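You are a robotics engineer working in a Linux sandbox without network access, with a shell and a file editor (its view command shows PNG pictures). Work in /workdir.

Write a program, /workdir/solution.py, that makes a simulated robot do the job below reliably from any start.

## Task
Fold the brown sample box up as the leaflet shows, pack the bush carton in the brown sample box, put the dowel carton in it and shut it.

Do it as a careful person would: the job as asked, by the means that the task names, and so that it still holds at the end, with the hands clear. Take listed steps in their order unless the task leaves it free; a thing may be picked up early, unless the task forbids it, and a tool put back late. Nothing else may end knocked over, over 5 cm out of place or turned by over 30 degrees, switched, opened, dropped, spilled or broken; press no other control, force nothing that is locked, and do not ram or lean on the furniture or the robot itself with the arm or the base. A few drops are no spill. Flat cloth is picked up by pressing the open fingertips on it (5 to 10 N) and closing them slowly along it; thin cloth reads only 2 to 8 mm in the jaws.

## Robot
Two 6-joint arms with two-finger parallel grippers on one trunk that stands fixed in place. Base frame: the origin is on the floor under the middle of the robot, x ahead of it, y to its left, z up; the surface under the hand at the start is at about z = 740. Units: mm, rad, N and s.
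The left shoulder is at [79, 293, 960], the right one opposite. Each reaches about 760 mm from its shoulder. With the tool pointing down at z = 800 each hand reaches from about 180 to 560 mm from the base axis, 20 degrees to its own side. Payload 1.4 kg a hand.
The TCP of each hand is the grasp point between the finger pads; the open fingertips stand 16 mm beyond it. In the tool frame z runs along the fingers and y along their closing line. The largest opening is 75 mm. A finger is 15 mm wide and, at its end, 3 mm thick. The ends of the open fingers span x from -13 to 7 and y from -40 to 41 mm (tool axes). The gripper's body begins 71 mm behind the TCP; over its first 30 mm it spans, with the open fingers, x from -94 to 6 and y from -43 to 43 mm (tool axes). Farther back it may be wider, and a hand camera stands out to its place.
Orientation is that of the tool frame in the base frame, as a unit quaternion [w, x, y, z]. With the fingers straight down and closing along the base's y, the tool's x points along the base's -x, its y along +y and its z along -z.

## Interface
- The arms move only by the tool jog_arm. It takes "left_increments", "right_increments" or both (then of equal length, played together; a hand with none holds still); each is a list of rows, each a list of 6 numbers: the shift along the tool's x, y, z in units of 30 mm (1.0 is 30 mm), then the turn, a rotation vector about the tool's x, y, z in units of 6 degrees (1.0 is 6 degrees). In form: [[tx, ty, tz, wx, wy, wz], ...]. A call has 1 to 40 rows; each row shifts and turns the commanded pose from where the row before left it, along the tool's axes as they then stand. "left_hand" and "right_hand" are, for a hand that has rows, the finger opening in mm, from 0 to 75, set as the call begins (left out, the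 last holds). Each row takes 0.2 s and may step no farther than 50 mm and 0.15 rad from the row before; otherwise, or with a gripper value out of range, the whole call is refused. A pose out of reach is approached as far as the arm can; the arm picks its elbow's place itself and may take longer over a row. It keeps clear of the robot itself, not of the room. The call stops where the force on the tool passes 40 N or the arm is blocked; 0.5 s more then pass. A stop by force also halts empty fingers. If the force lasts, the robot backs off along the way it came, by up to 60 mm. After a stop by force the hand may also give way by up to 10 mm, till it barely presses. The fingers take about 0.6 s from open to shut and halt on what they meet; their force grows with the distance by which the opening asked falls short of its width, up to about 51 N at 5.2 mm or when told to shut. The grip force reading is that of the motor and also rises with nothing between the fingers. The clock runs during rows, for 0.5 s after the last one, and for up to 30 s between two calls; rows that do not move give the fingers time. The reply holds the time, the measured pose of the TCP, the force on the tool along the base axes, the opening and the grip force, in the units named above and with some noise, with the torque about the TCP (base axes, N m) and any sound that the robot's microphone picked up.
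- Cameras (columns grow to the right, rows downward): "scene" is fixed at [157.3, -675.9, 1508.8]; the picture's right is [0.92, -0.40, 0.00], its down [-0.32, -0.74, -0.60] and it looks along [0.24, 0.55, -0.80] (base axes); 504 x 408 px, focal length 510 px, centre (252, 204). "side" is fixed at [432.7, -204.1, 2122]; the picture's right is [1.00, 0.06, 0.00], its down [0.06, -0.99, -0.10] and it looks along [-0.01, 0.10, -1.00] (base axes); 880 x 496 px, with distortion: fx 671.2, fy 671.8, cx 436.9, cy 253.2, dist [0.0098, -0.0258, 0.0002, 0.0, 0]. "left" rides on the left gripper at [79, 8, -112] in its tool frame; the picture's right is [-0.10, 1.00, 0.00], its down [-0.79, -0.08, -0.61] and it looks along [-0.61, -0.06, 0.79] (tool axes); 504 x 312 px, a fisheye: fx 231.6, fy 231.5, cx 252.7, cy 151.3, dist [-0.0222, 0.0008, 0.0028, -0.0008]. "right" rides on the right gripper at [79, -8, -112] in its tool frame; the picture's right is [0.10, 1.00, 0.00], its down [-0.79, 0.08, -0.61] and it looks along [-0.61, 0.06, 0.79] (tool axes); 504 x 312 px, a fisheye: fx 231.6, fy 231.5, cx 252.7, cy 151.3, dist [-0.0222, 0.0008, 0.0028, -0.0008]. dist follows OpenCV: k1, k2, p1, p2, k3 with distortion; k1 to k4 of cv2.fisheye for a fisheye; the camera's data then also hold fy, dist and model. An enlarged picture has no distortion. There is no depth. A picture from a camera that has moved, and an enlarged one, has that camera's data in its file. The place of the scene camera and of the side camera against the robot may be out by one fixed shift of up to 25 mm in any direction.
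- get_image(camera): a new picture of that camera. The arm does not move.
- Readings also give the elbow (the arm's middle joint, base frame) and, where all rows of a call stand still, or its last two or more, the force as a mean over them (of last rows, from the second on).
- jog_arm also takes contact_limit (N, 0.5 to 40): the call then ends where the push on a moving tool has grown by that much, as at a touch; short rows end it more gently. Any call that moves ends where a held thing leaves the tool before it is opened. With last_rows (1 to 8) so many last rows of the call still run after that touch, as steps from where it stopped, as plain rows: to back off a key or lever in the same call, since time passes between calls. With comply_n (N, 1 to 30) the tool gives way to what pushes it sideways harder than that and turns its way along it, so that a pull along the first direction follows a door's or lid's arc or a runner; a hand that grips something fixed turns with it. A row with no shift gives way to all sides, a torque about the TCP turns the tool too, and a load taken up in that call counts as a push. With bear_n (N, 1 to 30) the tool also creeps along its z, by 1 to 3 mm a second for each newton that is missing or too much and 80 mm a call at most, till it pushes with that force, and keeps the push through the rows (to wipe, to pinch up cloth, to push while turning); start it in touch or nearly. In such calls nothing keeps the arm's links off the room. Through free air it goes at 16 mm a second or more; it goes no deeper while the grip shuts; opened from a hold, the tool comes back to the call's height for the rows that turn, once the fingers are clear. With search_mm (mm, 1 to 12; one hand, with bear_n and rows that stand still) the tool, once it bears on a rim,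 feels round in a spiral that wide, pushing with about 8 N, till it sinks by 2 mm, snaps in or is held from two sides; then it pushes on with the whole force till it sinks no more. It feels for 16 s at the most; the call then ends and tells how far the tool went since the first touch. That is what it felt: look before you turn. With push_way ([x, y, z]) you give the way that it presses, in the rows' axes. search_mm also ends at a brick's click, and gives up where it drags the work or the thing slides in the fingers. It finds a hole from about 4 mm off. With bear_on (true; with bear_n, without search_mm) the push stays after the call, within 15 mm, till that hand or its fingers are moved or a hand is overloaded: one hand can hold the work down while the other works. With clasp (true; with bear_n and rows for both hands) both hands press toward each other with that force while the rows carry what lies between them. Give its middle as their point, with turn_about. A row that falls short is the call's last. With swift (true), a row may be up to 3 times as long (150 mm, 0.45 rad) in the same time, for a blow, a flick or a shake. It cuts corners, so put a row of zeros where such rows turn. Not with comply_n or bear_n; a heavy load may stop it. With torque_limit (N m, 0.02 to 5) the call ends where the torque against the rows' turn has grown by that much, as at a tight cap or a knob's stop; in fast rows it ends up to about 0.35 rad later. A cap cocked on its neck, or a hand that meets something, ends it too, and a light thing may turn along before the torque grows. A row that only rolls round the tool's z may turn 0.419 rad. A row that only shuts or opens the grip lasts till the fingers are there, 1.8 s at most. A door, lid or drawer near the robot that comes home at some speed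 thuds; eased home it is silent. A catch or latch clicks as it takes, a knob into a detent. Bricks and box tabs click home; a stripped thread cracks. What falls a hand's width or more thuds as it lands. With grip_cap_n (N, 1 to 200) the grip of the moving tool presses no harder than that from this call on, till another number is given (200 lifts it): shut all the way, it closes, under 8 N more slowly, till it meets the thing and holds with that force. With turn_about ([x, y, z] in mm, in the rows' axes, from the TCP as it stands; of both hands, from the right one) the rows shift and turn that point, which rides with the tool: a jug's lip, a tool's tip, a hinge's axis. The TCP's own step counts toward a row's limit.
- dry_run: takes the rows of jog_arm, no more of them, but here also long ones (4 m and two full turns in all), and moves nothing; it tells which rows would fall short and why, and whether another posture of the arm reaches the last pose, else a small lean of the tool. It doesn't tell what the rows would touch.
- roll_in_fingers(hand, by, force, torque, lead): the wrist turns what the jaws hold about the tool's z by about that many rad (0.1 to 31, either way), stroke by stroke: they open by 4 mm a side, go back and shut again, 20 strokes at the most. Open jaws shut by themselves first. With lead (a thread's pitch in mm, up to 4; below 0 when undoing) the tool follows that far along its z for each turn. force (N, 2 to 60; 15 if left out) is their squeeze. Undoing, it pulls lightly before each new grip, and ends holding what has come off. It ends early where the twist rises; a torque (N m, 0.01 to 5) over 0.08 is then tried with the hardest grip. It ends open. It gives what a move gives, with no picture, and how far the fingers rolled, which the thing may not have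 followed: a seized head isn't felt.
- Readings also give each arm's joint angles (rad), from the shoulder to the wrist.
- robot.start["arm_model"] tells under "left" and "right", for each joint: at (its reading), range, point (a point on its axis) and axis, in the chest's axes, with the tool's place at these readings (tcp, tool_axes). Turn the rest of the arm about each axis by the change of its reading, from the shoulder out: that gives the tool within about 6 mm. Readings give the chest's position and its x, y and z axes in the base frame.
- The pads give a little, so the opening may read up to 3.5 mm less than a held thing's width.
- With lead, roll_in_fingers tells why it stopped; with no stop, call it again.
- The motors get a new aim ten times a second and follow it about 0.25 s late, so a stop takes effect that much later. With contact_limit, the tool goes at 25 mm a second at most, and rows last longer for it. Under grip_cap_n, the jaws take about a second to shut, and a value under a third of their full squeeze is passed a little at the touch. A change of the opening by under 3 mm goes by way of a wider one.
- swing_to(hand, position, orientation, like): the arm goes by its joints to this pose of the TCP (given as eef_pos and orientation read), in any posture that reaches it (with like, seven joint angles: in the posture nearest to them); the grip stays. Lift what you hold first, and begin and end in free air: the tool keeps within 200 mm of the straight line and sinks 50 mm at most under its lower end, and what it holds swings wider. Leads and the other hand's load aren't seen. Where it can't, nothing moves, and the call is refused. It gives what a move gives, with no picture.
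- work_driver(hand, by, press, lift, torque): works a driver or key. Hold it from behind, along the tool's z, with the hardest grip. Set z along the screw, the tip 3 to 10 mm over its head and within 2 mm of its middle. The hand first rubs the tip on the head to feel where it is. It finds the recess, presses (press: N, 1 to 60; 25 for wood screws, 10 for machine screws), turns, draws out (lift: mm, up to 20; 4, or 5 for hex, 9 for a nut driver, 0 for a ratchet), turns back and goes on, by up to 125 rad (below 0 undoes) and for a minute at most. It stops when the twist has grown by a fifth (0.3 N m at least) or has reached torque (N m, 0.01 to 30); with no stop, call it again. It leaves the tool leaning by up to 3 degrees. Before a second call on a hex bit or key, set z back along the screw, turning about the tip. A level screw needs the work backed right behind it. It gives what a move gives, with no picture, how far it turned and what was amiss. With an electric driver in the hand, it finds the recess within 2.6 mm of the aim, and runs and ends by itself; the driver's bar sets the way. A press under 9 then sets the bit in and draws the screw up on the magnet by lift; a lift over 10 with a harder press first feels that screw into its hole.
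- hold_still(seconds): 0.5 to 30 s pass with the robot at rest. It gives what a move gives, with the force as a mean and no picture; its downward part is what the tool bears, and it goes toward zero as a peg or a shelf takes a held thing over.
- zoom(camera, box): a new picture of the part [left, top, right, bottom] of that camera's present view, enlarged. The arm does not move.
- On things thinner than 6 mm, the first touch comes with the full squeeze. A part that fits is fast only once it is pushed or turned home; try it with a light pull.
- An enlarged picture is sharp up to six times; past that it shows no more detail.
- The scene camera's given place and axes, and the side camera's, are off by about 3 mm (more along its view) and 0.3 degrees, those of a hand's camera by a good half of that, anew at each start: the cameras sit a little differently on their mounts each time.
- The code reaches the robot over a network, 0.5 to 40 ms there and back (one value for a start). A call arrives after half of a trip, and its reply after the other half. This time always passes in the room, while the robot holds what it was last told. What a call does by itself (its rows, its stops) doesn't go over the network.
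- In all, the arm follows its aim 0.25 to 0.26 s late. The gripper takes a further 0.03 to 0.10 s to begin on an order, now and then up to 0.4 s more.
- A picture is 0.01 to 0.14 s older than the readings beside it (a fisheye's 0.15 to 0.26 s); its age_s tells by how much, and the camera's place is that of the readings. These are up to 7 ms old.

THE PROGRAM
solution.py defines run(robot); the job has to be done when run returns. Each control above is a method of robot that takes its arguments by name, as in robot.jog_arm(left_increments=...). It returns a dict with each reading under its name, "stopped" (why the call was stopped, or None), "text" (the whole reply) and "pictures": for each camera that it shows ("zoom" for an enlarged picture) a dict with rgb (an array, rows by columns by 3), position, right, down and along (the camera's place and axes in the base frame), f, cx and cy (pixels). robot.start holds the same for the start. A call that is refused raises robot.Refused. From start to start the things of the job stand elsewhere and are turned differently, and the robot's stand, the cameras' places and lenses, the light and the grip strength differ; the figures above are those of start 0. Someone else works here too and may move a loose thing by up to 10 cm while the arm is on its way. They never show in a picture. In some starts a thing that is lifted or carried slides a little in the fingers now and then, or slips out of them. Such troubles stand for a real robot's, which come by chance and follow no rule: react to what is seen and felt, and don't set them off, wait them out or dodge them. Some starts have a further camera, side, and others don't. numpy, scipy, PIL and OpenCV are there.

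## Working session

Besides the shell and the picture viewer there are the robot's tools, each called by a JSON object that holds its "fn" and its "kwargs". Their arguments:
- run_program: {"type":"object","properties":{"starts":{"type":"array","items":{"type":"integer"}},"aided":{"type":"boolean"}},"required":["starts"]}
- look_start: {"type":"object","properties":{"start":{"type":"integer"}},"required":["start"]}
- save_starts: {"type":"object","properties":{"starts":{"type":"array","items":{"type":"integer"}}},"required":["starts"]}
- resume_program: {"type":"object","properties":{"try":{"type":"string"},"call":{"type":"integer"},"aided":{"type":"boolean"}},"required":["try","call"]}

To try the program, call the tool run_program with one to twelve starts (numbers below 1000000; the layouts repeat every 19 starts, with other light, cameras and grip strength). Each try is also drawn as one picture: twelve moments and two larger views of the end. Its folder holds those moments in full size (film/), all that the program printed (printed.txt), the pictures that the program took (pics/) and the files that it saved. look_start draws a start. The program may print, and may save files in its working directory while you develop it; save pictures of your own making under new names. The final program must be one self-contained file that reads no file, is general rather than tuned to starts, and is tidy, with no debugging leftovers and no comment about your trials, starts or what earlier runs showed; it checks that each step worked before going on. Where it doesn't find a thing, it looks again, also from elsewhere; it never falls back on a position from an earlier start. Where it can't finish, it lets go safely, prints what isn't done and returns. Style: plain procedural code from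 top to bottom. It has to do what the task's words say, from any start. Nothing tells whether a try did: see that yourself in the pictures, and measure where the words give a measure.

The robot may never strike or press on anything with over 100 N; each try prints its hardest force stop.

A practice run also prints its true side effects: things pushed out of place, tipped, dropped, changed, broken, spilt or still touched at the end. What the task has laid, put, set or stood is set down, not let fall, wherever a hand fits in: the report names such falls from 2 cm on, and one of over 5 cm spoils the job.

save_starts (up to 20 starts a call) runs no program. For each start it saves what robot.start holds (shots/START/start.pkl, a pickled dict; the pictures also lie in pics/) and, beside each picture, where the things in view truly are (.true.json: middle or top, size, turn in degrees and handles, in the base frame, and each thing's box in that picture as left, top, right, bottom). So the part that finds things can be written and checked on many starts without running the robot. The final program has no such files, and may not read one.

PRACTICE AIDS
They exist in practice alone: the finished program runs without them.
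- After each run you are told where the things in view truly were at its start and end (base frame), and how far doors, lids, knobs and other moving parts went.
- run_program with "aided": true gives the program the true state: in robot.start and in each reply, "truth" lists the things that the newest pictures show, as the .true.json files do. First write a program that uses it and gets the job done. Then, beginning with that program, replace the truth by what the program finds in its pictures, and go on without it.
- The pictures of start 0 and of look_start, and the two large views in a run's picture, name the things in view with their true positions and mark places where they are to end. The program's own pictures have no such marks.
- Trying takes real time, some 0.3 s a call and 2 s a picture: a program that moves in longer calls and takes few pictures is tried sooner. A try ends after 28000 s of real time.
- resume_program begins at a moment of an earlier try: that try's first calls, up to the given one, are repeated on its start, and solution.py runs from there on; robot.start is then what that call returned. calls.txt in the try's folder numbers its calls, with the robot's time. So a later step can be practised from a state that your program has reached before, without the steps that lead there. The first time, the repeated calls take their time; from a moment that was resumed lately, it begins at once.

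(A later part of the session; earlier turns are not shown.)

{"fn": "run_program", "kwargs": {"starts": [2,7,15,9], "aided": true}}

```text
start 2: the program ran to its end; ended at 418 s after 258 calls; force stops 0; side effects: sample box left back ear is still touched; picture: runs/065_start2/film.png
truly, at the start (base frame, mm): brown sample box middle [294.0, -165.0, 741.0], turned -157.0 degrees; bush carton middle [613.0, 251.0, 748.0], turned -139.0 degrees; brown sample box inside top [294.0, -167.0, 743.0], turned -157.0 degrees; dowel carton middle [513.0, 175.0, 748.0], turned 87.0 degrees; brown sample box front wall middle [253.0, -69.0, 741.0], turned to -0.0 degrees (shut 90.0, open 0.0); brown sample box back wall middle [334.0, -261.0, 741.0], turned to -0.0 degrees (shut 90.0, open 0.0); brown sample box right side middle [184.0, -211.0, 741.0], turned to -0.0 degrees (shut 90.0, open 0.0); brown sample box wall top middle [241.0, -40.0, 741.0], turned to -0.0 degrees (shut 90.0, open 0.0); brown sample box left side middle [404.0, -119.0, 741.0], turned to -0.0 degrees (shut 90.0, open 0.0); brown sample box right front ear middle [144.0, -116.0, 741.0], turned to -0.0 degrees (shut 90.0, open 0.0); brown sample box left front ear middle [364.0, -25.0, 741.0], turned to -0.0 degrees (shut 90.0, open 0.0); brown sample box inner wall middle [230.0, -12.0, 741.0], turned to -0.0 degrees (shut 90.0, open 0.0); brown sample box right back ear middle [223.0, -306.0, 741.0], turned to 0.0 degrees (shut 90.0, open 0.0); brown sample box left back ear middle [443.0, -214.0, 741.0], turned to 0.0 degrees (shut 90.0, open 0.0); brown sample box lid middle [372.0, -353.0, 741.0], turned to 0.0 degrees (shut 90.0, open 0.0); brown sample box right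 lid wing middle [274.0, -397.0, 741.0], turned to 0.0 degrees (shut 90.0, open 0.0)
truly, at the end (base frame, mm): brown sample box middle [370.0, -20.0, 742.0], turned 175.0 degrees; bush carton middle [487.0, 256.0, 748.0], turned -139.0 degrees; brown sample box inside top [370.0, -22.0, 743.0], turned 175.0 degrees; dowel carton middle [310.0, 254.0, 748.0], turned -1.0 degrees; brown sample box left back ear middle [449.0, -129.0, 770.0], turned to 16.3 degrees (shut 90.0, open 0.0); brown sample box inner wall middle [384.0, 145.0, 742.0], turned to 0.4 degrees (shut 90.0, open 0.0); brown sample box wall top middle [382.0, 115.0, 742.0], turned to 0.4 degrees (shut 90.0, open 0.0); brown sample box front wall middle [379.0, 84.0, 742.0], turned to -0.4 degrees (shut 90.0, open 0.0); brown sample box back wall middle [361.0, -124.0, 742.0], turned to -0.1 degrees (shut 90.0, open 0.0); brown sample box left lid wing middle [460.0, -235.0, 742.0], turned to 0.6 degrees (shut 90.0, open 0.0); brown sample box right front ear middle [283.0, 90.0, 769.0], turned to -0.8 degrees (shut 90.0, open 0.0); brown sample box left side middle [466.0, -28.0, 769.0], turned to 79.7 degrees (shut 90.0, open 0.0); brown sample box lid middle [352.0, -223.0, 742.0], turned to -0.0 degrees (shut 90.0, open 0.0); brown sample box left front ear middle [475.0, 74.0, 769.0], turned to -0.9 degrees (shut 90.0, open 0.0); brown sample box right back ear middle [296.0, -87.0, 774.0], turned to 90.0 degrees (shut 90.0, open 0.0); brown sample box right side middle [274.0, -12.0, 769.0], turned to 79.7 degrees (shut 90.0, open 0.0)
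truly, parts that move: brown sample box front wall turns from 90 (shut) to 0 (open) degrees: -0 at the start, -0.4 to 0.3 on the way, -0.4 at the end; brown sample box back wall turns from 90 (shut) to 0 (open) degrees: -0 at the start, -0.6 to 0.3 on the way, -0.1 at the end; brown sample box right side turns from 90 (shut) to 0 (open) degrees: -0 at the start, -0 to 136.5 on the way, 79.7 at the end; brown sample box wall top turns from 90 (shut) to 0 (open) degrees: -0 at the start, -0.2 to 0.8 on the way, 0.4 at the end; brown sample box left side turns from 90 (shut) to 0 (open) degrees: -0 at the start, -0 to 142.9 on the way, 79.7 at the end; brown sample box right front ear turns from 90 (shut) to 0 (open) degrees: -0 at the start, -3.8 to 0.3 on the way, -0.8 at the end; brown sample box left front ear turns from 90 (shut) to 0 (open) degrees: -0 at the start, -14.1 to -0 on the way, -0.9 at the end; brown sample box inner wall turns from 90 (shut) to 0 (open) degrees: -0 at the start, -0.1 to 0.4 on the way, 0.4 at the end
== find_blank True call 12 t9 [ 294 -165  203]
14 t15 carton dowel l True [514 175  88] [1.2 0.3 0.7]
23 t28 carton bush l True [614 253  41] [1.1 2.  0.2]
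== park_cartons True call 29 t38 [ 294 -165  203]
32 t43 look r  [ 297 -170  202]  d[ 3.3 -5.4 -0.1]  
41 t62 look r  [334 -40 184]  d[ 2.2 -4.4 -0.3]  
== lay_out_blank True call 59 t79 [332 -35 184]
62 t88 look r  [332 -39 184]  d[-0.5 -3.5 -0.3] fside -2/0 
76 t108 look r  [330 -41 184]  d[-0.1 -4.9 -0.4] fside -1/0 
90 t129 look r  [326 -43 184]  d[ 0.2 -4.8 -0.4] fside 1/2 
104 t149 look r  [326 -43 184]  d[-0.1 -5.1 -0.3] fside 1/2 
118 t169 look r  [326 -43 184]  d[ 0.1 -5.4 -0.7] fside 20/21 
132 t189 look r  [328 -42 184]  d[ 0.6 -5.  -0.4] fside 33/35 
bend: the right hand cannot reach its goal
136 t193 look r  [334 -37 183]  d[ 6.5  0.4 -0.6] fside 34/35 
bend: the right hand cannot reach its goal
could not draw back: the right hand cannot reach its goal
139 t195 look r  [328 -41 184]  d[ 0.7 -4.1 -0.3] fside 38/35 
149 t227 look r  [334 -36 184]  d[ 0.6 -5.1 -0.2] fside 85/84 
159 t243 look r  [388 -25 176]  d[ 0.3 -3.8  0.4]  
162 t246 look r  [386 -21 176]  d[-1.6  0.4  0.6] nside 1/0 
176 t267 look r  [386 -23 176]  d[ 0.4 -2.1  0.1] nside 18/20 
189 t287 look r  [387 -23 175]  d[ 0.6 -2.6  0.1] nside 25/27 
  [194] ['attempt', 'lift'] stopped in row 3 (right hand): the held thing left the tool; the commanded pose is now the measured one
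204 t309 look r  [390 -23 175]  d[ 0.6 -1.6  0.4] nside 31/32 
214 t332 look r  [394 -17 175]  d[-0.4 -1.8  0.4] nside 79/78 
227 t356 look r  [398 -19 174]  d[-0.9 -3.4  0.3] nside 79/78 
== fold_sides True call 227 t356 [399 -16 174]
237 t369 look r  [367 -26 177]  d[ 1.1 -4.5 -0.1]  
240 t372 look r  [368 -26 177]  d[ 1.5 -4.5  0.1] nbear -0/-1 fbear -1/-1 
  choose fold_ear r (-1, 0) 4
253 t410 look r  [368 -26 177]  d[ 1.5 -4.1  0.4] nbear 92/90 fbear -1/-1 
  [258] ['attempt', 'fold'] stopped in row 1 (right hand): the held thing left the tool; the commanded pose is now the measured one
fold: stopped in row 1 (right hand): the held thing left the tool; the commanded pose is now the measured one
ABORT 258

start 7: the program ran to its end; ended at 828 s after 461 calls; force stops 0; side effects: none; picture: runs/065_start7/film.png
truly, at the start (base frame, mm): brown sample box middle [374.0, -312.0, 741.0], turned -167.0 degrees; bush carton middle [687.0, 46.0, 748.0], turned 159.0 degrees; brown sample box inside top [375.0, -314.0, 743.0], turned -167.0 degrees; dowel carton middle [431.0, 225.0, 748.0], turned 137.0 degrees; brown sample box front wall middle [351.0, -211.0, 741.0], turned to -0.0 degrees (shut 90.0, open 0.0); brown sample box wall top middle [344.0, -181.0, 741.0], turned to -0.0 degrees (shut 90.0, open 0.0); brown sample box right front ear middle [235.0, -239.0, 741.0], turned to -0.0 degrees (shut 90.0, open 0.0); brown sample box inner wall middle [337.0, -151.0, 741.0], turned to -0.0 degrees (shut 90.0, open 0.0); brown sample box right side middle [258.0, -339.0, 741.0], turned to -0.0 degrees (shut 90.0, open 0.0); brown sample box left front ear middle [467.0, -186.0, 741.0], turned to -0.0 degrees (shut 90.0, open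 0.0); brown sample box left side middle [490.0, -286.0, 741.0], turned to -0.0 degrees (shut 90.0, open 0.0); brown sample box back wall middle [398.0, -414.0, 741.0], turned to -0.0 degrees (shut 90.0, open 0.0); brown sample box right back ear middle [282.0, -439.0, 741.0], turned to 0.0 degrees (shut 90.0, open 0.0); brown sample box left back ear middle [513.0, -385.0, 741.0], turned to 0.0 degrees (shut 90.0, open 0.0); box leaflet middle [666.0, -266.0, 873.0], turned -85.0 degrees; brown sample box lid middle [420.0, -510.0, 741.0], turned to 0.0 degrees (shut 90.0, open 0.0)
truly, at the end (base frame, mm): brown sample box middle [368.0, -39.0, 741.0], turned 177.0 degrees; bush carton middle [423.0, 248.0, 748.0], turned 180.0 degrees; brown sample box inside top [368.0, -41.0, 743.0], turned 177.0 degrees; dowel carton middle [310.0, 247.0, 748.0], turned 179.0 degrees; brown sample box inner wall middle [374.0, 75.0, 815.0], turned to 47.5 degrees (shut 90.0, open 0.0); brown sample box wall top middle [374.0, 76.0, 786.0], turned to 0.9 degrees (shut 90.0, open 0.0); brown sample box front wall middle [373.0, 56.0, 762.0], turned to 48.8 degrees (shut 90.0, open 0.0); brown sample box left front ear middle [440.0, 35.0, 774.0], turned to 81.2 degrees (shut 90.0, open 0.0); brown sample box right front ear middle [304.0, 42.0, 774.0], turned to 80.9 degrees (shut 90.0, open 0.0); brown sample box left side middle [465.0, -44.0, 769.0], turned to 79.5 degrees (shut 90.0, open 0.0); brown sample box right side middle [272.0, -35.0, 769.0], turned to 79.4 degrees (shut 90.0, open 0.0); brown sample box lid flap middle [354.0, -336.0, 742.0], turned to 0.3 degrees (shut 90.0, open 0.0); brown sample box left back ear middle [432.0, -116.0, 774.0], turned to 89.7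 degrees (shut 90.0, open 0.0); brown sample box right back ear middle [297.0, -110.0, 774.0], turned to 87.8 degrees (shut 90.0, open 0.0); brown sample box right lid wing middle [251.0, -240.0, 742.0], turned to 0.3 degrees (shut 90.0, open 0.0); brown sample box lid middle [359.0, -242.0, 741.0], turned to -0.0 degrees (shut 90.0, open 0.0)
truly, parts that move: brown sample box front wall turns from 90 (shut) to 0 (open) degrees: -0 at the start, -2 to 94.1 on the way, 48.8 at the end; brown sample box wall top turns from 90 (shut) to 0 (open) degrees: -0 at the start, -4.1 to 13.2 on the way, 0.9 at the end; brown sample box right front ear turns from 90 (shut) to 0 (open) degrees: -0 at the start, -4.7 to 137.7 on the way, 80.9 at the end; brown sample box inner wall turns from 90 (shut) to 0 (open) degrees: -0 at the start, -0 to 91.2 on the way, 47.5 at the end; brown sample box right side turns from 90 (shut) to 0 (open) degrees: -0 at the start, -0 to 137 on the way, 79.4 at the end; brown sample box left front ear turns from 90 (shut) to 0 (open) degrees: -0 at the start, -13.5 to 138.1 on the way, 81.2 at the end; brown sample box left side turns from 90 (shut) to 0 (open) degrees: -0 at the start, -0 to 142.7 on the way, 79.5 at the end; brown sample box back wall turns from 90 (shut) to 0 (open) degrees: -0 at the start, -1.4 to 0.3 on the way, 0 at the end
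left the tool; the commanded pose is now the measured one
200 t310 look r  [387 -21 175]  d[-1.7  2.   0.3] nside 35/37 
210 t332 look r  [386 -23 175]  d[-0.5 -1.1  0.4] nside 78/78 
223 t355 look r  [391 -25 175]  d[-1.1 -1.2  0.4] nside 65/65 
233 t377 look r  [390 -24 175]  d[-1.4 -1.3  0.4] nside 80/79 
== fold_sides True call 233 t377 [391 -23 175]
243 t391 look r  [367 -27 176]  d[-2.  -2.5 -0.2]  
246 t394 look r  [369 -24 177]  d[ 0.  -0.1  0.3] nbear -1/-1 fbear -2/-1 
259 t431 look r  [370 -26 177]  d[-0.4 -1.   0.5] nbear 92/89 fbear -2/-1 
  [265] ['fold', 'fold_ear'] stopped in row 4 (right hand): the held thing left the tool; the commanded pose is now the measured one
273 t463 look r  [369 -21 176]  d[-1.2  1.3  0.7] nbear 93/89 fbear 91/91 
276 t470 look l  [370 -23 176]  d[-0.1 -0.4  0.5] inne -1/0 
289 t489 look l  [370 -22 176]  d[-0.9 -0.2  0.4] nbear 93/88 inne 15/15 
  [294] ['attempt', 'lift'] stopped in row 2 (left hand): the held thing left the tool; the commanded pose is now the measured one
303 t510 look l  [371 -19 176]  d[-0.6 -0.5  0.4] nbear 93/88 inne 11/13 
318 t531 look l  [372 -16 176]  d[-0.4  0.2  0.5] nbear 93/88 inne 22/22 
332 t551 look l  [372 -14 176]  d[-1.2  0.1  0.3] nbear 93/88 inne 29/29 
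346 t571 look l  [371 -11 176]  d[-2.2  1.2  0.6] nbear 93/88 inne 38/38 
349 t575 look l  [373 -12 175]  d[-0.2 -0.3  0.2] nfear -1/-1 ffear -1/-1 nbear 93/88 
  [355] ['fold', 'fold_ear'] stopped in row 4 (left hand): the held thing left the tool; the commanded pose is now the measured one
363 t612 look l  [372 -11 175]  d[-0.  -0.7  0.3] nfear 82/81 ffear -1/-1 nbear 93/88 
  [369] ['fold', 'fold_ear'] stopped in row 3 (left hand): the held thing left the tool; the commanded pose is now the measured one
377 t644 look l  [374 -12 176]  d[-0.1 -1.1  0.1] nfear 81/81 ffear 81/81 nbear 93/88 
== fold_ears True call 377 t644 [374 -11 176]
393 t680 look l  [379  -8 176]  d[1.7 7.3 0.2] nbear 93/88 fron 54/49 top 22/1 inne 62/47 
403 t699 look r  [370 -32 176]  d[-0.2 -0.3  0.1] nbear 93/88 fron 54/40 top 22/1 inne 62/47 
419 t734 look l  [372 -36 177]  d[1.7 3.  0.2] nbear 93/88 fron 51/49 top 21/1 inne 61/47 
435 t772 look l  [367 -55 180]  d[-0.1  1.5  0.5] fside 75/80 nbear 93/88 fron 54/53 top 6/2 inne 44/49 
445 t792 look r  [369 -30 176]  d[0.6 1.1 0.1] nbear 92/88 top 6/1 
461 t828 look l  [369 -40 177]  d[ 0.2 -1.2 -0.1] nbear 92/88 fron 47/49 top 18/1 inne 60/48 
== fold_front False call 461 t828 [368 -39 177]
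wall 722

start 15: the program ran to its end; ended at 1202 s after 684 calls; force stops 0; side effects: none; picture: runs/065_start15/film.png
truly, at the start (base frame, mm): brown sample box middle [425.0, -182.0, 741.0], turned -12.0 degrees; bush carton middle [401.0, 164.0, 748.0], turned 53.0 degrees; brown sample box inside top [425.0, -181.0, 743.0], turned -12.0 degrees; dowel carton middle [608.0, 138.0, 748.0], turned -26.0 degrees; brown sample box left side middle [308.0, -158.0, 741.0], turned to -0.0 degrees (shut 90.0, open 0.0); brown sample box left front ear middle [287.0, -258.0, 741.0], turned to -0.0 degrees (shut 90.0, open 0.0); brown sample box left back ear middle [330.0, -57.0, 741.0], turned to 0.0 degrees (shut 90.0, open 0.0); brown sample box front wall middle [403.0, -284.0, 741.0], turned to -0.0 degrees (shut 90.0, open 0.0); brown sample box wall top middle [397.0, -314.0, 741.0], turned to -0.0 degrees (shut 90.0, open 0.0); brown sample box back wall middle [446.0, -80.0, 741.0], turned to -0.0 degrees (shut 90.0, open 0.0); brown sample box inner wall middle [391.0, -344.0, 741.0], turned to -0.0 degrees (shut 90.0, open 0.0); brown sample box left lid wing middle [362.0, 42.0, 741.0], turned to 0.0 degrees (shut 90.0, open 0.0); brown sample box right side middle [541.0, -207.0, 741.0], turned to -0.0 degrees (shut 90.0, open 0.0); brown sample box lid middle [467.0, 17.0, 741.0], turned to 0.0 degrees (shut 90.0, open 0.0); brown sample box right front ear middle [520.0, -307.0, 741.0], turned to -0.0 degrees (shut 90.0, open 0.0); brown sample box right back ear middle [562.0, -107.0, 741.0], turned to 0.0 degrees (shut 90.0, open 0.0)
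truly, at the end (base frame, mm): brown sample box middle [380.0, 13.0, 742.0], turned 3.0 degrees; bush carton middle [314.0, -439.0, 748.0], turned 0.0 degrees; brown sample box inside top [380.0, 15.0, 743.0], turned 3.0 degrees; dowel carton middle [423.0, -441.0, 748.0], turned 180.0 degrees; brown sample box left back ear middle [316.0, 84.0, 768.0], turned to 88.3 degrees (shut 90.0, open 0.0); brown sample box left side middle [290.0, 9.0, 769.0], turned to 91.4 degrees (shut 90.0, open 0.0); brown sample box wall top middle [384.0, -61.0, 797.0], turned to 78.2 degrees (shut 90.0, open 0.0); brown sample box right back ear middle [440.0, 90.0, 770.0], turned to 86.9 degrees (shut 90.0, open 0.0); brown sample box back wall middle [376.0, 117.0, 742.0], turned to -0.0 degrees (shut 90.0, open 0.0); brown sample box left front ear middle [322.0, -63.0, 768.0], turned to 89.6 degrees (shut 90.0, open 0.0); brown sample box inner wall middle [384.0, -57.0, 771.0], turned to 100.9 degrees (shut 90.0, open 0.0); brown sample box front wall middle [384.0, -64.0, 769.0], turned to 89.6 degrees (shut 90.0, open 0.0); brown sample box right side middle [473.0, 17.0, 769.0], turned to 88.6 degrees (shut 90.0, open 0.0); brown sample box left lid wing middle [283.0, 215.0, 762.0], turned to 87.0 degrees (shut 90.0, open 0.0); brown sample box right front ear middle [446.0, -58.0, 770.0], turned to 89.6 degrees (shut 90.0, open 0.0); brown sample box lid middle [371.0, 216.0, 741.0], turned to 0.0 degrees (shut 90.0, open 0.0)
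truly, parts that move: brown sample box left side turns from 90 (shut) to 0 (open) degrees: -0 at the start, -0 to 139.7 on the way, 91.4 at the end; brown sample box left front ear turns from 90 (shut) to 0 (open) degrees: -0 at the start, -8.7 to 136.7 on the way, 89.6 at the end; brown sample box left back ear turns from 90 (shut) to 0 (open) degrees: 0 at the start, -8.6 to 152.3 on the way, 88.3 at the end; brown sample box front wall turns from 90 (shut) to 0 (open) degrees: -0 at the start, -1.7 to 93 on the way, 89.6 at the end; brown sample box wall top turns from 90 (shut) to 0 (open) degrees: -0 at the start, -0.8 to 79.5 on the way, 78.2 at the end; brown sample box back wall turns from 90 (shut) to 0 (open) degrees: -0 at the start, -1.8 to 0.5 on the way, -0 at the end; brown sample box inner wall turns from 90 (shut) to 0 (open) degrees: -0 at the start, -0.1 to 124.4 on the way, 100.9 at the end; brown sample box left lid wing turns from 90 (shut) to 0 (open) degrees: 0 at the start, 0 to 146.3 on the way, 87 at the end
 -33 176]  d[ 0.3 -3.7 -0.5] fwing 31/30 
460 t824 look r  [375 -40 176]  d[ 0.8 -3.4 -0.4] fwing 90/88 
470 t845 look r  [390 -20 177]  d[-2.7  2.2 -0.7] nfear 85/90 ffear 82/90 
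473 t849 look r  [392 -24 178]  d[-0.8 -1.9 -0.2] nfear 85/90 nwing -4/0 
  [479] ['attempt', 'lift'] stopped in row 2 (left hand): the held thing left the tool; the commanded pose is now the measured one
488 t870 look r  [394 -20 179]  d[-1.1 -1.3 -0. ] nfear 85/90 nwing -3/0 
502 t890 look r  [392 -21 179]  d[-1.4 -2.5  0.3] nfear 85/90 nwing 20/21 
516 t910 look r  [392 -21 178]  d[-1.5 -2.4  0.2] nfear 85/90 nwing 37/37 
527 t945 look r  [396 -17 178]  d[-1.1 -1.3  0. ] nfear 85/90 nwing 80/80 
542 t970 look r  [398 -17 181]  d[-0.5 -2.9  0. ] nfear 85/90 nwing 82/81 
557 t997 look r  [400 -18 182]  d[ 0.4 -3.6 -0.1] nfear 85/90 nwing 88/87 
567 t1012 look r  [382 -15 176]  d[-1.5  0.9 -0.4] nfear 82/90 ffear 80/90 
570 t1015 look r  [382 -21 177]  d[-1.9 -4.4  0.5] nfear 82/90 fron 95/90 flap 1/1 
583 t1035 look r  [382 -24 177]  d[-1.7 -4.8  0.3] nfear 82/90 fron 96/90 flap 8/8 
596 t1055 look r  [383 -26 177]  d[-2.  -5.4  0.2] nfear 82/90 fron 96/90 flap 22/22 
  [599] ['raise_panel', 'attempt'] stopped in row 1 (left hand): the held thing left the tool; the commanded pose is now the measured one
lift: stopped in row 1 (left hand): the held thing left the tool; the commanded pose is now the measured one
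603 t1063 look r  [381 -27 178]  d[-3.5 -4.8  0.5] nfear 82/90 fbear 92/88 fron 96/90 flap 19/19 
  [611] ['attempt', 'lift'] stopped in row 3 (left hand): the held thing left the tool; the commanded pose is now the measured one
617 t1084 look r  [384 -31 177]  d[-1.6 -4.9  0.4] nfear 82/90 fbear 92/87 fron 96/90 flap 22/22 
630 t1104 look r  [383 -35 178]  d[-1.9 -5.4  0.1] nfear 82/90 fbear 92/87 fron 96/90 flap 35/35 
640 t1124 look r  [380  -8 178]  d[-2.5 -4.2  0.3] nfear 82/90 ffear 79/90 fbear 92/87 fron 96/90 flap 35/35 
650 t1143 look r  [381  18 179]  d[ 0.6 -4.7  0.2] nfear 82/90 ffear 79/90 fbear 92/87 fron 97/90 flap 34/35 
660 t1160 look r  [380 -14 177]  d[-1.6 -0.8 -0.4] nfear 82/90 ffear 80/90 fbear 92/87 
663 t1164 look r  [379 -15 178]  d[-1.9 -2.8  0.6] nfear 82/90 fbear 92/87 flap 34/35 
673 t1183 look r  [377  11 179]  d[-2.5 -3.3  0.3] nfear 82/90 ffear 79/90 fbear 92/87 fron 94/90 flap 34/35 
683 t1201 look r  [379 -14 177]  d[-1.6 -0.8 -0.6] nfear 81/90 ffear 80/90 nbear 92/88 fbear 92/87 
== crease_lid False call 684 t1202 [380 -13 177]
wall 1098

start 9: the program ran to its end; ended at 1155 s after 681 calls; force stops 0; side effects: none; picture: runs/065_start9/film.png
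truly, at the start (base frame, mm): brown sample box middle [319.0, -74.0, 741.0], turned 158.0 degrees; bush carton middle [435.0, 225.0, 748.0], turned -29.0 degrees; brown sample box inside top [318.0, -76.0, 743.0], turned 158.0 degrees; dowel carton middle [587.0, 306.0, 748.0], turned -99.0 degrees; brown sample box front wall middle [358.0, 22.0, 741.0], turned to -0.0 degrees (shut 90.0, open 0.0); brown sample box back wall middle [280.0, -171.0, 741.0], turned to -0.0 degrees (shut 90.0, open 0.0); brown sample box left side middle [429.0, -119.0, 741.0], turned to -0.0 degrees (shut 90.0, open 0.0); brown sample box right side middle [209.0, -30.0, 741.0], turned to -0.0 degrees (shut 90.0, open 0.0); brown sample box wall top middle [370.0, 51.0, 741.0], turned to -0.0 degrees (shut 90.0, open 0.0); brown sample box left front ear middle [468.0, -24.0, 741.0], turned to -0.0 degrees (shut 90.0, open 0.0); brown sample box left back ear middle [391.0, -214.0, 741.0], turned to 0.0 degrees (shut 90.0, open 0.0); brown sample box right front ear middle [247.0, 65.0, 741.0], turned to -0.0 degrees (shut 90.0, open 0.0); brown sample box inner wall middle [381.0, 79.0, 741.0], turned to -0.0 degrees (shut 90.0, open 0.0); brown sample box right back ear middle [170.0, -125.0, 741.0], turned to 0.0 degrees (shut 90.0, open 0.0); brown sample box lid middle [242.0, -263.0, 741.0], turned to -0.0 degrees (shut 90.0, open 0.0); brown sample box left lid wing middle [341.0, -307.0, 741.0], turned to 0.0 degrees (shut 90.0, open 0.0)
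truly, at the end (base frame, mm): brown sample box middle [382.0, -24.0, 741.0], turned 177.0 degrees; bush carton middle [312.0, 247.0, 748.0], turned 0.0 degrees; brown sample box inside top [382.0, -25.0, 743.0], turned 177.0 degrees; dowel carton middle [488.0, 305.0, 748.0], turned -99.0 degrees; brown sample box right back ear middle [317.0, -95.0, 768.0], turned to 87.5 degrees (shut 90.0, open 0.0); brown sample box right side middle [291.0, -19.0, 769.0], turned to 91.4 degrees (shut 90.0, open 0.0); brown sample box wall top middle [386.0, 50.0, 797.0], turned to 77.8 degrees (shut 90.0, open 0.0); brown sample box left back ear middle [441.0, -100.0, 770.0], turned to 88.6 degrees (shut 90.0, open 0.0); brown sample box inner wall middle [385.0, 46.0, 771.0], turned to 101.3 degrees (shut 90.0, open 0.0); brown sample box back wall middle [377.0, -128.0, 741.0], turned to 0.0 degrees (shut 90.0, open 0.0); brown sample box front wall middle [386.0, 53.0, 769.0], turned to 89.6 degrees (shut 90.0, open 0.0); brown sample box left side middle [474.0, -28.0, 769.0], turned to 88.6 degrees (shut 90.0, open 0.0); brown sample box left front ear middle [448.0, 47.0, 770.0], turned to 89.6 degrees (shut 90.0, open 0.0); brown sample box right lid wing middle [286.0, -226.0, 762.0], turned to 90.5 degrees (shut 90.0, open 0.0); brown sample box lid middle [373.0, -227.0, 742.0], turned to -0.0 degrees (shut 90.0, open 0.0); brown sample box left lid wing middle [466.0, -234.0, 761.0], turned to 71.4 degrees (shut 90.0, open 0.0)
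truly, parts that move: brown sample box front wall turns from 90 (shut) to 0 (open) degrees: -0 at the start, -0.7 to 90.7 on the way, 89.6 at the end; brown sample box back wall turns from 90 (shut) to 0 (open) degrees: -0 at the start, -0.9 to 0.6 on the way, 0 at the end; brown sample box left side turns from 90 (shut) to 0 (open) degrees: -0 at the start, -0 to 143.4 on the way, 88.6 at the end; brown sample box right side turns from 90 (shut) to 0 (open) degrees: -0 at the start, -0 to 139.8 on the way, 91.4 at the end; brown sample box wall top turns from 90 (shut) to 0 (open) degrees: -0 at the start, -0.8 to 78.8 on the way, 77.8 at the end; brown sample box left front ear turns from 90 (shut) to 0 (open) degrees: -0 at the start, -15.1 to 136.9 on the way, 89.6 at the end; brown sample box left back ear turns from 90 (shut) to 0 (open) degrees: 0 at the start, -15.5 to 152.8 on the way, 88.6 at the end; brown sample box right front ear turns from 90 (shut) to 0 (open) degrees: -0 at the start, -8.7 to 138.1 on the way, 89.6 at the end
369 -21 177]  d[-1.3  0.4 -0.4] nbear 94/88 fwing -0/0 
368 t636 look r  [372 -22 176]  d[ 1.3 -1.1 -0.7] nbear 94/88 fwing 19/20 
382 t657 look r  [372 -22 176]  d[ 0.9 -1.2 -0.7] nbear 94/88 fwing 34/35 
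392 t689 look r  [377 -28 176]  d[ 1.2 -0.5 -0. ] nbear 94/88 fwing 90/89 
402 t710 look r  [393 -21 177]  d[ 1.3  2.9 -0.3] nbear 94/88 
405 t713 look r  [393 -24 177]  d[ 1.4 -0.6 -0.3] nbear 94/88 nwing -4/0 
418 t733 look r  [391 -22 177]  d[ 0.2  0.8 -0.2] nbear 94/88 nwing -4/0 
431 t752 look r  [390 -22 177]  d[-0.2  1.9 -0.1] nbear 94/88 nwing -4/0 
445 t772 look r  [389 -21 177]  d[-0.2  1.3 -0.3] nbear 94/88 nwing -4/0 
458 t792 look r  [390 -24 176]  d[ 1.2 -0.1 -0.1] nbear 94/88 nwing 16/21 
471 t812 look r  [392 -24 176]  d[ 3.2 -0.8 -0.3] nbear 94/88 nwing 25/29 
484 t833 look r  [392 -24 177]  d[ 2.1 -0.6 -0.3] nbear 94/88 nwing 38/40 
494 t854 look r  [393 -26 176]  d[ 1.1  0.2 -0.5] nbear 94/88 nwing 80/80 
510 t881 look r  [397 -29 177]  d[ 1.2 -0.6 -0.4] nbear 94/88 nwing 91/91 
520 t896 look r  [383 -17 176]  d[ 1.8  5.1 -0.7] nbear 94/88 
523 t899 look r  [378 -21 177]  d[-3.5  0.5  0.1] nbear 94/88 flap 1/1 
536 t918 look r  [379 -25 177]  d[-2.9 -3.6  0.5] nbear 94/88 fron 96/90 fwing 77/71 flap 4/8 
550 t939 look r  [380 -28 177]  d[-1.8 -2.6  0.3] nbear 94/88 fron 97/90 flap 23/25 
564 t960 look r  [380 -30 176]  d[-2.2 -2.5  0.3] nbear 94/88 fron 96/90 flap 36/38 
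574 t979 look r  [378  -5 177]  d[-2.  -2.1  0.4] nbear 94/88 fron 96/90 flap 37/38 
584 t998 look r  [378  19 178]  d[-1.8 -1.9  0.2] nbear 94/88 fron 97/90 flap 37/38 
594 t1016 look r  [385  -7 178]  d[ 0.6  2.5 -0.6] ffear 83/90 nbear 94/88 
604 t1031 look r  [380 -19 177]  d[ 0.9  3.3 -0.5] ffear 82/90 nbear 94/88 
607 t1034 look r  [375 -24 178]  d[-3.7 -1.9 -0. ] nbear 94/88 flap 38/38 
617 t1053 look r  [375   5 178]  d[-2.2 -0.4  0. ] ffear 82/90 nbear 94/88 flap 37/38 
627 t1070 look r  [386 -11 177]  d[ 0.8  2.7 -0.6] ffear 82/90 nbear 94/88 
637 t1085 look r  [382 -19 177]  d[ 1.5  3.2 -0.5] ffear 81/90 nbear 94/88 
640 t1088 look r  [378 -22 178]  d[-2.4  0.2  0.3] nbear 94/88 flap 37/38 
650 t1107 look r  [377   4 178]  d[-2.1 -0.8  0.4] ffear 81/90 nbear 94/88 flap 37/38 
660 t1124 look r  [386 -11 177]  d[ 0.8  2.5 -0.6] ffear 81/90 nbear 94/88 
670 t1139 look r  [390 -17 177]  d[ 1.   2.8 -0.3] ffear 81/90 nbear 94/88 
680 t1154 look r  [383 -20 177]  d[ 0.7  3.5 -0.3] ffear 81/90 nbear 94/88 
== crease_lid False call 681 t1155 [382 -24 177]
wall 1054
```

```bash
cd /workdir; cat dev/parts/b_vision.py; cat dev/parts/z_run.py
```

```text
# ---------------------------------------------------------------- seeing

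def snap(hand):
    """A picture of the hand's camera. tint is 0 for grey and 0.5 for card; each carton's paint is 1 in its own map."""
    lens = S.robot.get_image(camera=real(hand))['pictures'][real(hand)]
    rgb = cv2.GaussianBlur(lens['rgb'].astype('f4'), (0, 0), 0.7) + 6
    hues, light = np.log(rgb) @ np.float32([[1, -0.6], [0, 1], [-1, -0.4]]), rgb.mean(-1)
    tint, yellow = cv2.split(hues - S.grey.setdefault(real(hand), np.median(hues[light > np.median(light)], 0)))
    bright = light > 0.5 * np.percentile(light, 85)
    card = ((abs(tint - 0.52) < 0.27) & (yellow < 0.08)).astype('f4') - (bright & (tint < 0.2))
    paint = {'bush': -tint / 0.8, 'dowel': np.minimum(yellow / 0.28, tint)}
    u, _, vt = np.linalg.svd(np.array([lens['right'], lens['down'], lens['along']]).T)
    mount = inv(read_pose(hand)) @ np.diag([1, S.side, 1, 1]) @ pose(u @ vt, lens['position'])
    return SimpleNamespace(hand=hand, lens=lens, tint=tint, card=card, paint=paint, mount=mount,
                           joints=read_joints(hand))


def eye(view, error=None):
    e = S.error[view.hand] if error is None else error
    return true_pose(view.hand, view.joints, e) @ view.mount @ pose(rot(e[18:]), e[15:18])


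def pixels(view, points):
    """Where points, given in the camera's frame, lie in its fisheye picture."""
    lens = view.lens
    r = np.hypot(points[..., 0], points[..., 1]) + 1e-9
    t = np.arctan2(r, points[..., 2])
    scale = t * np.polyval([*lens['dist'][::-1], 1], np.minimum(t * t, 2.5)) / r
    return points[..., :2] * scale[..., None] * (lens['f'], lens['fy']) + (lens['cx'] - 0.5, lens['cy'] - 0.5)


def sample(image, places):
    return cv2.remap(image, places.astype('f4'), None, cv2.INTER_LINEAR)


def onto_table(camera, points):
    """Where the rays from the camera through these points meet the table."""
    c = camera[:3, 3]
    return c[:2] + (points[..., :2] - c[:2]) * (c[2] - TABLE) / np.maximum(c[2] - points[..., 2:], 5)


def plan_view(view, image, centre, size, cell):
    """The picture as it falls on a square of the table; rows run along y."""
    ticks = (np.arange(size) - size // 2) * cell
    x, y = np.meshgrid(centre[0] + ticks, centre[1] + ticks)
    return sample(image, pixels(view, apply(inv(eye(view)), np.stack([x, y, np.full(x.shape, TABLE)], -1))))


def rim(name):
    """Points along a panel's outline, in the middle of the card, and the outward direction at each."""
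    points, outward = [], []
    outline = PANELS[name][3]
    for a, b in zip(outline, np.roll(outline, -1, 0)):
        n = int(np.ceil(np.linalg.norm(b - a) / 5))
        points += [(*p, 1.5) for p in np.linspace(a, b, n, endpoint=False)]
        outward += [(0, 0, 0)] + [np.r_[b[1] - a[1], a[0] - b[0], 0] / np.linalg.norm(b - a)] * (n - 1)
    return np.array(points), np.array(outward)


RIMS = {name: rim(name) for name in PANELS}


def silhouette(project, angles, shape):
    """The box drawn with a function that takes points of the box frame to pixels."""
    mask = np.zeros(shape, 'f4')
    frames = panel_frames(angles)
    for name, (points, _) in RIMS.items():
        for face in project(apply(frames[name], points + [[(0, 0, -1.5)], [(0, 0, 1.5)]])):
            cv2.fillPoly(mask, [np.round(np.clip(face, -2000, 2000) * 8).astype('i4')], 1, shift=3)
    return mask


def drawn(view, M, angles):
    """The silhouette in the picture, M being the box's pose in the camera's frame."""
    return silhouette(lambda p: pixels(view, apply(M, p)), angles, view.card.shape)


def agreement(view, M, angles):
    """The share of the box's silhouette that is card in the picture, less the share that is not."""
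    inside = view.card[drawn(view, M, angles) > 0]
    return inside.sum() / (abs(inside).sum() + 200)


def search(view, place, angles, shift, turns):
    """The best match of the box's silhouette within this shift and these turns of a place."""
    cell, half, reach = 5, 75, int(shift / 5)
    seen = plan_view(view, view.card, place, 2 * (half + reach) + 1, cell)
    camera, found = eye(view), []
    for turn in turns:
        box = on_table(place[0], place[1], place[2] + turn)
        mask = silhouette(lambda p: (onto_table(camera, apply(box, p)) - place[:2]) / cell + half, angles,
                          (2 * half + 1,) * 2)
        scores = cv2.matchTemplate(seen, 2 * mask - cv2.dilate(mask, np.ones((11, 11))), cv2.TM_CCORR)
        _, score, _, spot = cv2.minMaxLoc(scores)
        found.append((score, *(place[:2] + (np.array(spot) - reach) * cell), place[2] + turn))
    return np.array(max(found)[1:])


def find_edges(view, M, angles, reach):
    """For each panel: points of its outline, where the picture shows them, and the edge's normal there."""
    mask, frames, edges = drawn(view, M, angles), panel_frames(angles), {}
    steps = np.arange(-reach - 3, reach + 3.01, 0.5)
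    for name, (points, outward) in RIMS.items():
        def place(p):
            return pixels(view, apply(M @ frames[name], p))
        middle = place(points)
        normal = (place(points + np.cross(outward, (0, 0, 1))) - middle)[:, ::-1] * (1, -1)
        normal *= np.sign(((place(points + outward) - middle) * normal).sum(1, keepdims=True))
        normal /= np.linalg.norm(normal, axis=1, keepdims=True) + 1e-9
        face = np.sign(((place(points + (0, 0, 1)) - middle) * normal).sum(1, keepdims=True))
        points = points + face * (0, 0, 1.5)
        line = place(points)[:, None] + normal[:, None] * steps[:, None]
        tint, card, model = (sample(image, line) for image in (view.tint, view.card, mask))
        drop = (tint[:, 3:-9] - tint[:, 9:-3]) * ((card[:, :-12] > 0.5) & (card[:, 12:] < -0.5))
        weight = (drop * np.exp(-(steps[6:-6] / reach) ** 2 / 2))
        weight = drop ** 2 * (abs(np.arange(drop.shape[1]) - weight.argmax(1)[:, None]) <= 2)
        offset = weight @ steps[6:-6] / (weight.sum(1) + 1e-9)
        free = (model[:, (steps >= 2) & (steps <= 5)].max(1) < 0.5) & outward.any(1)
        good = free & (drop.max(1) > 0.2) & (abs(offset) < reach - 0.5)
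        if good.any():
            edges[name] = points[good], (place(points) + normal * offset[:, None])[good], normal[good]
    return edges


def fit_edges(view, model, spread, reaches):
    """Fit the unknowns of model(x) -> (box in the camera's frame, angles) to the edges in the picture."""
    x = np.zeros(len(spread))
    for reach in reaches:
        edges = find_edges(view, *model(x * spread), reach)

        def misses(x):
            M, angles = model(x * spread)
            frames = panel_frames(angles)
            return np.concatenate([((pixels(view, apply(M @ frames[name], p)) - seen) * normal).sum(1)
                                   for name, (p, seen, normal) in edges.items()] + [x])
        fit = least_squares(misses, x, loss='soft_l1', f_scale=reach / 8, max_nfev=8)
        x = fit.x
    count = (abs(fit.fun[:-len(x)]) < 1).sum()
    covariance = np.linalg.inv(fit.jac.T @ fit.jac + np.eye(len(x))) * np.outer(spread, spread)
    return x * spread, covariance, count


def sighting(view, place):
    """The camera's pose in the flat blank's frame, its weights, and the number of edge points that fit."""
    rough = inv(on_table(*place)) @ eye(view)

    def model(x):
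        return inv(rough @ pose(rot(x[3:]), x[:3])), {}
    x, covariance, count = fit_edges(view, model, np.array([25, 25, 25, 0.07, 0.07, 0.07]), (16, 10, 6, 3, 3))
    covariance += np.diag([0.4] * 3 + [0.002] * 3) ** 2
    return inv(model(x)[0]), np.linalg.cholesky(np.linalg.inv(covariance)).T, count


def calibrate(sets):
    """Fit both arms' errors to sets of sightings, each set with the blank in one place. Returns the last place."""
    middle = {hand: solve(hand, pose(facing(180), (350, y, 800)), S.joints[hand])[0]
              for hand, y in zip(HANDS, (200, -200))}

    def unpack(x):
        return (dict(zip(HANDS, x[:42].reshape(2, 21) * ARM_SPREAD)),
                x[42:].reshape(-1, 3) * (10, 10, 2) + [place for place, _ in sets])

    def misses(x):
        errors, places = unpack(x)
        parts = [x[:42], x[42:] / 5]
        for hand, q in middle.items():
            parts.append((true_pose(hand, q, errors[hand]) - forward(hand, q)[0])[:3, 3] / (4, 6, 3))
        for place, (_, sightings) in zip(places, sets):
            parts += [weights @ difference(on_table(*place) @ camera, eye(view, errors[view.hand]))
                      for view, camera, weights in sightings]
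        return np.concatenate(parts)
    fit = least_squares(misses, np.zeros(42 + 3 * len(sets)), max_nfev=10)
    fit = least_squares(misses, fit.x, loss='soft_l1', f_scale=2, max_nfev=6)
    S.error, places = unpack(fit.x)
    for hand in HANDS:
        S.goal[hand] = push(true_pose(hand, S.joints[hand]))
    return places[-1]


def measure_box(view, place, unsure):
    """The box's place and hinge angles that fit this picture, or None."""
    camera, angles = eye(view), dict(S.angles)
    M = inv(camera) @ on_table(*place)
    for name in unsure:
        def score(a):
            return (drawn(view, M, {**angles, name: a}) * view.card).sum() - 3 * abs(a - S.angles[name])
        angles[name] = max([angles[name], *range(0, 112, 6)], key=score)
    names = [name for name in PANELS if angles[name] or name in unsure]
    spread = np.r_[[0.4] * 3, [0.003] * 3, 15, 15, 4, [8 if name in unsure else 1.5 for name in names]]

    def model(x):
        return (inv(camera @ pose(rot(x[3:6]), x[:3])) @ on_table(*place + x[6:9]),
                {**angles, **{name: angles[name] + d for name, d in zip(names, x[9:])}})
    x, _, count = fit_edges(view, model, spread, (10, 6, 3))
    if count >= 40 and agreement(view, *model(x)) > 0.85:
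        return place + x[6:9], model(x)[1]
    return None


def look(hand, *unsure):
    """Find the box from where the hand is. The angles of the panels named may be far from what is expected."""
    view = snap(hand)
    for shift, turns in ((25, (0, -3, 3)), (130, range(-36, 37, 4))):
        found = measure_box(view, search(view, S.place, S.angles, shift, turns), unsure)
        if found:
            S.place, S.angles = found
            return True
    return False


def find_carton(view, name, centre, radius, misfit):
    """The carton's place on the table within this radius of a point, or None. misfit is an angle of view."""
    cell, camera = radius / 120, eye(view)
    paint = plan_view(view, view.paint[name], centre, 241, cell)
    blobs = [cv2.morphologyEx(np.uint8(paint > level), cv2.MORPH_CLOSE, np.ones((5, 5))) for level in (0.36, 0.18)]
    corners = (np.indices((2, 2, 2)).reshape(3, -1).T - (0.5, 0.5, 0)) * CARTONS[name]
    turns = np.linspace(0, 2 * np.pi, 36, endpoint=False)
    directions = np.array([np.cos(turns), np.sin(turns)])
    found = []
    for contour in [c for blob in blobs for c in cv2.findContours(blob, cv2.RETR_EXTERNAL, cv2.CHAIN_APPROX_NONE)[0]]:
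        if 800 < cv2.contourArea(cv2.convexHull(contour)) * cell ** 2 < 12000:
            points = (contour[:, 0] - 120) * cell + centre[:2]
            extent = (points @ directions).max(0) + cell / 3

            def misses(place):
                return (onto_table(camera, apply(on_table(*place), corners)) @ directions).max(0) - extent
            for yaw in (0, 60, 120):
                fit = least_squares(misses, (*points.mean(0), yaw), loss='soft_l1', max_nfev=15)
                distance = np.linalg.norm((*fit.x[:2], TABLE) - camera[:3, 3])
                if fit.x[0] > 220:
                    found.append(((fit.fun.std() + abs(fit.fun.mean()) / 2) / distance, *fit.x))
    return np.array(min(found)[1:]) if found and min(found)[0] < misfit else None
# ---------------------------------------------------------------- the job

def begin(robot):
    S.robot, S.reply, S.start = robot, robot.start, {key: robot.start[key] for key in ('arm_model', 'chest position')}
    S.grey, S.angles = {}, dict.fromkeys(PANELS, 0)
    load_arms(1)
```

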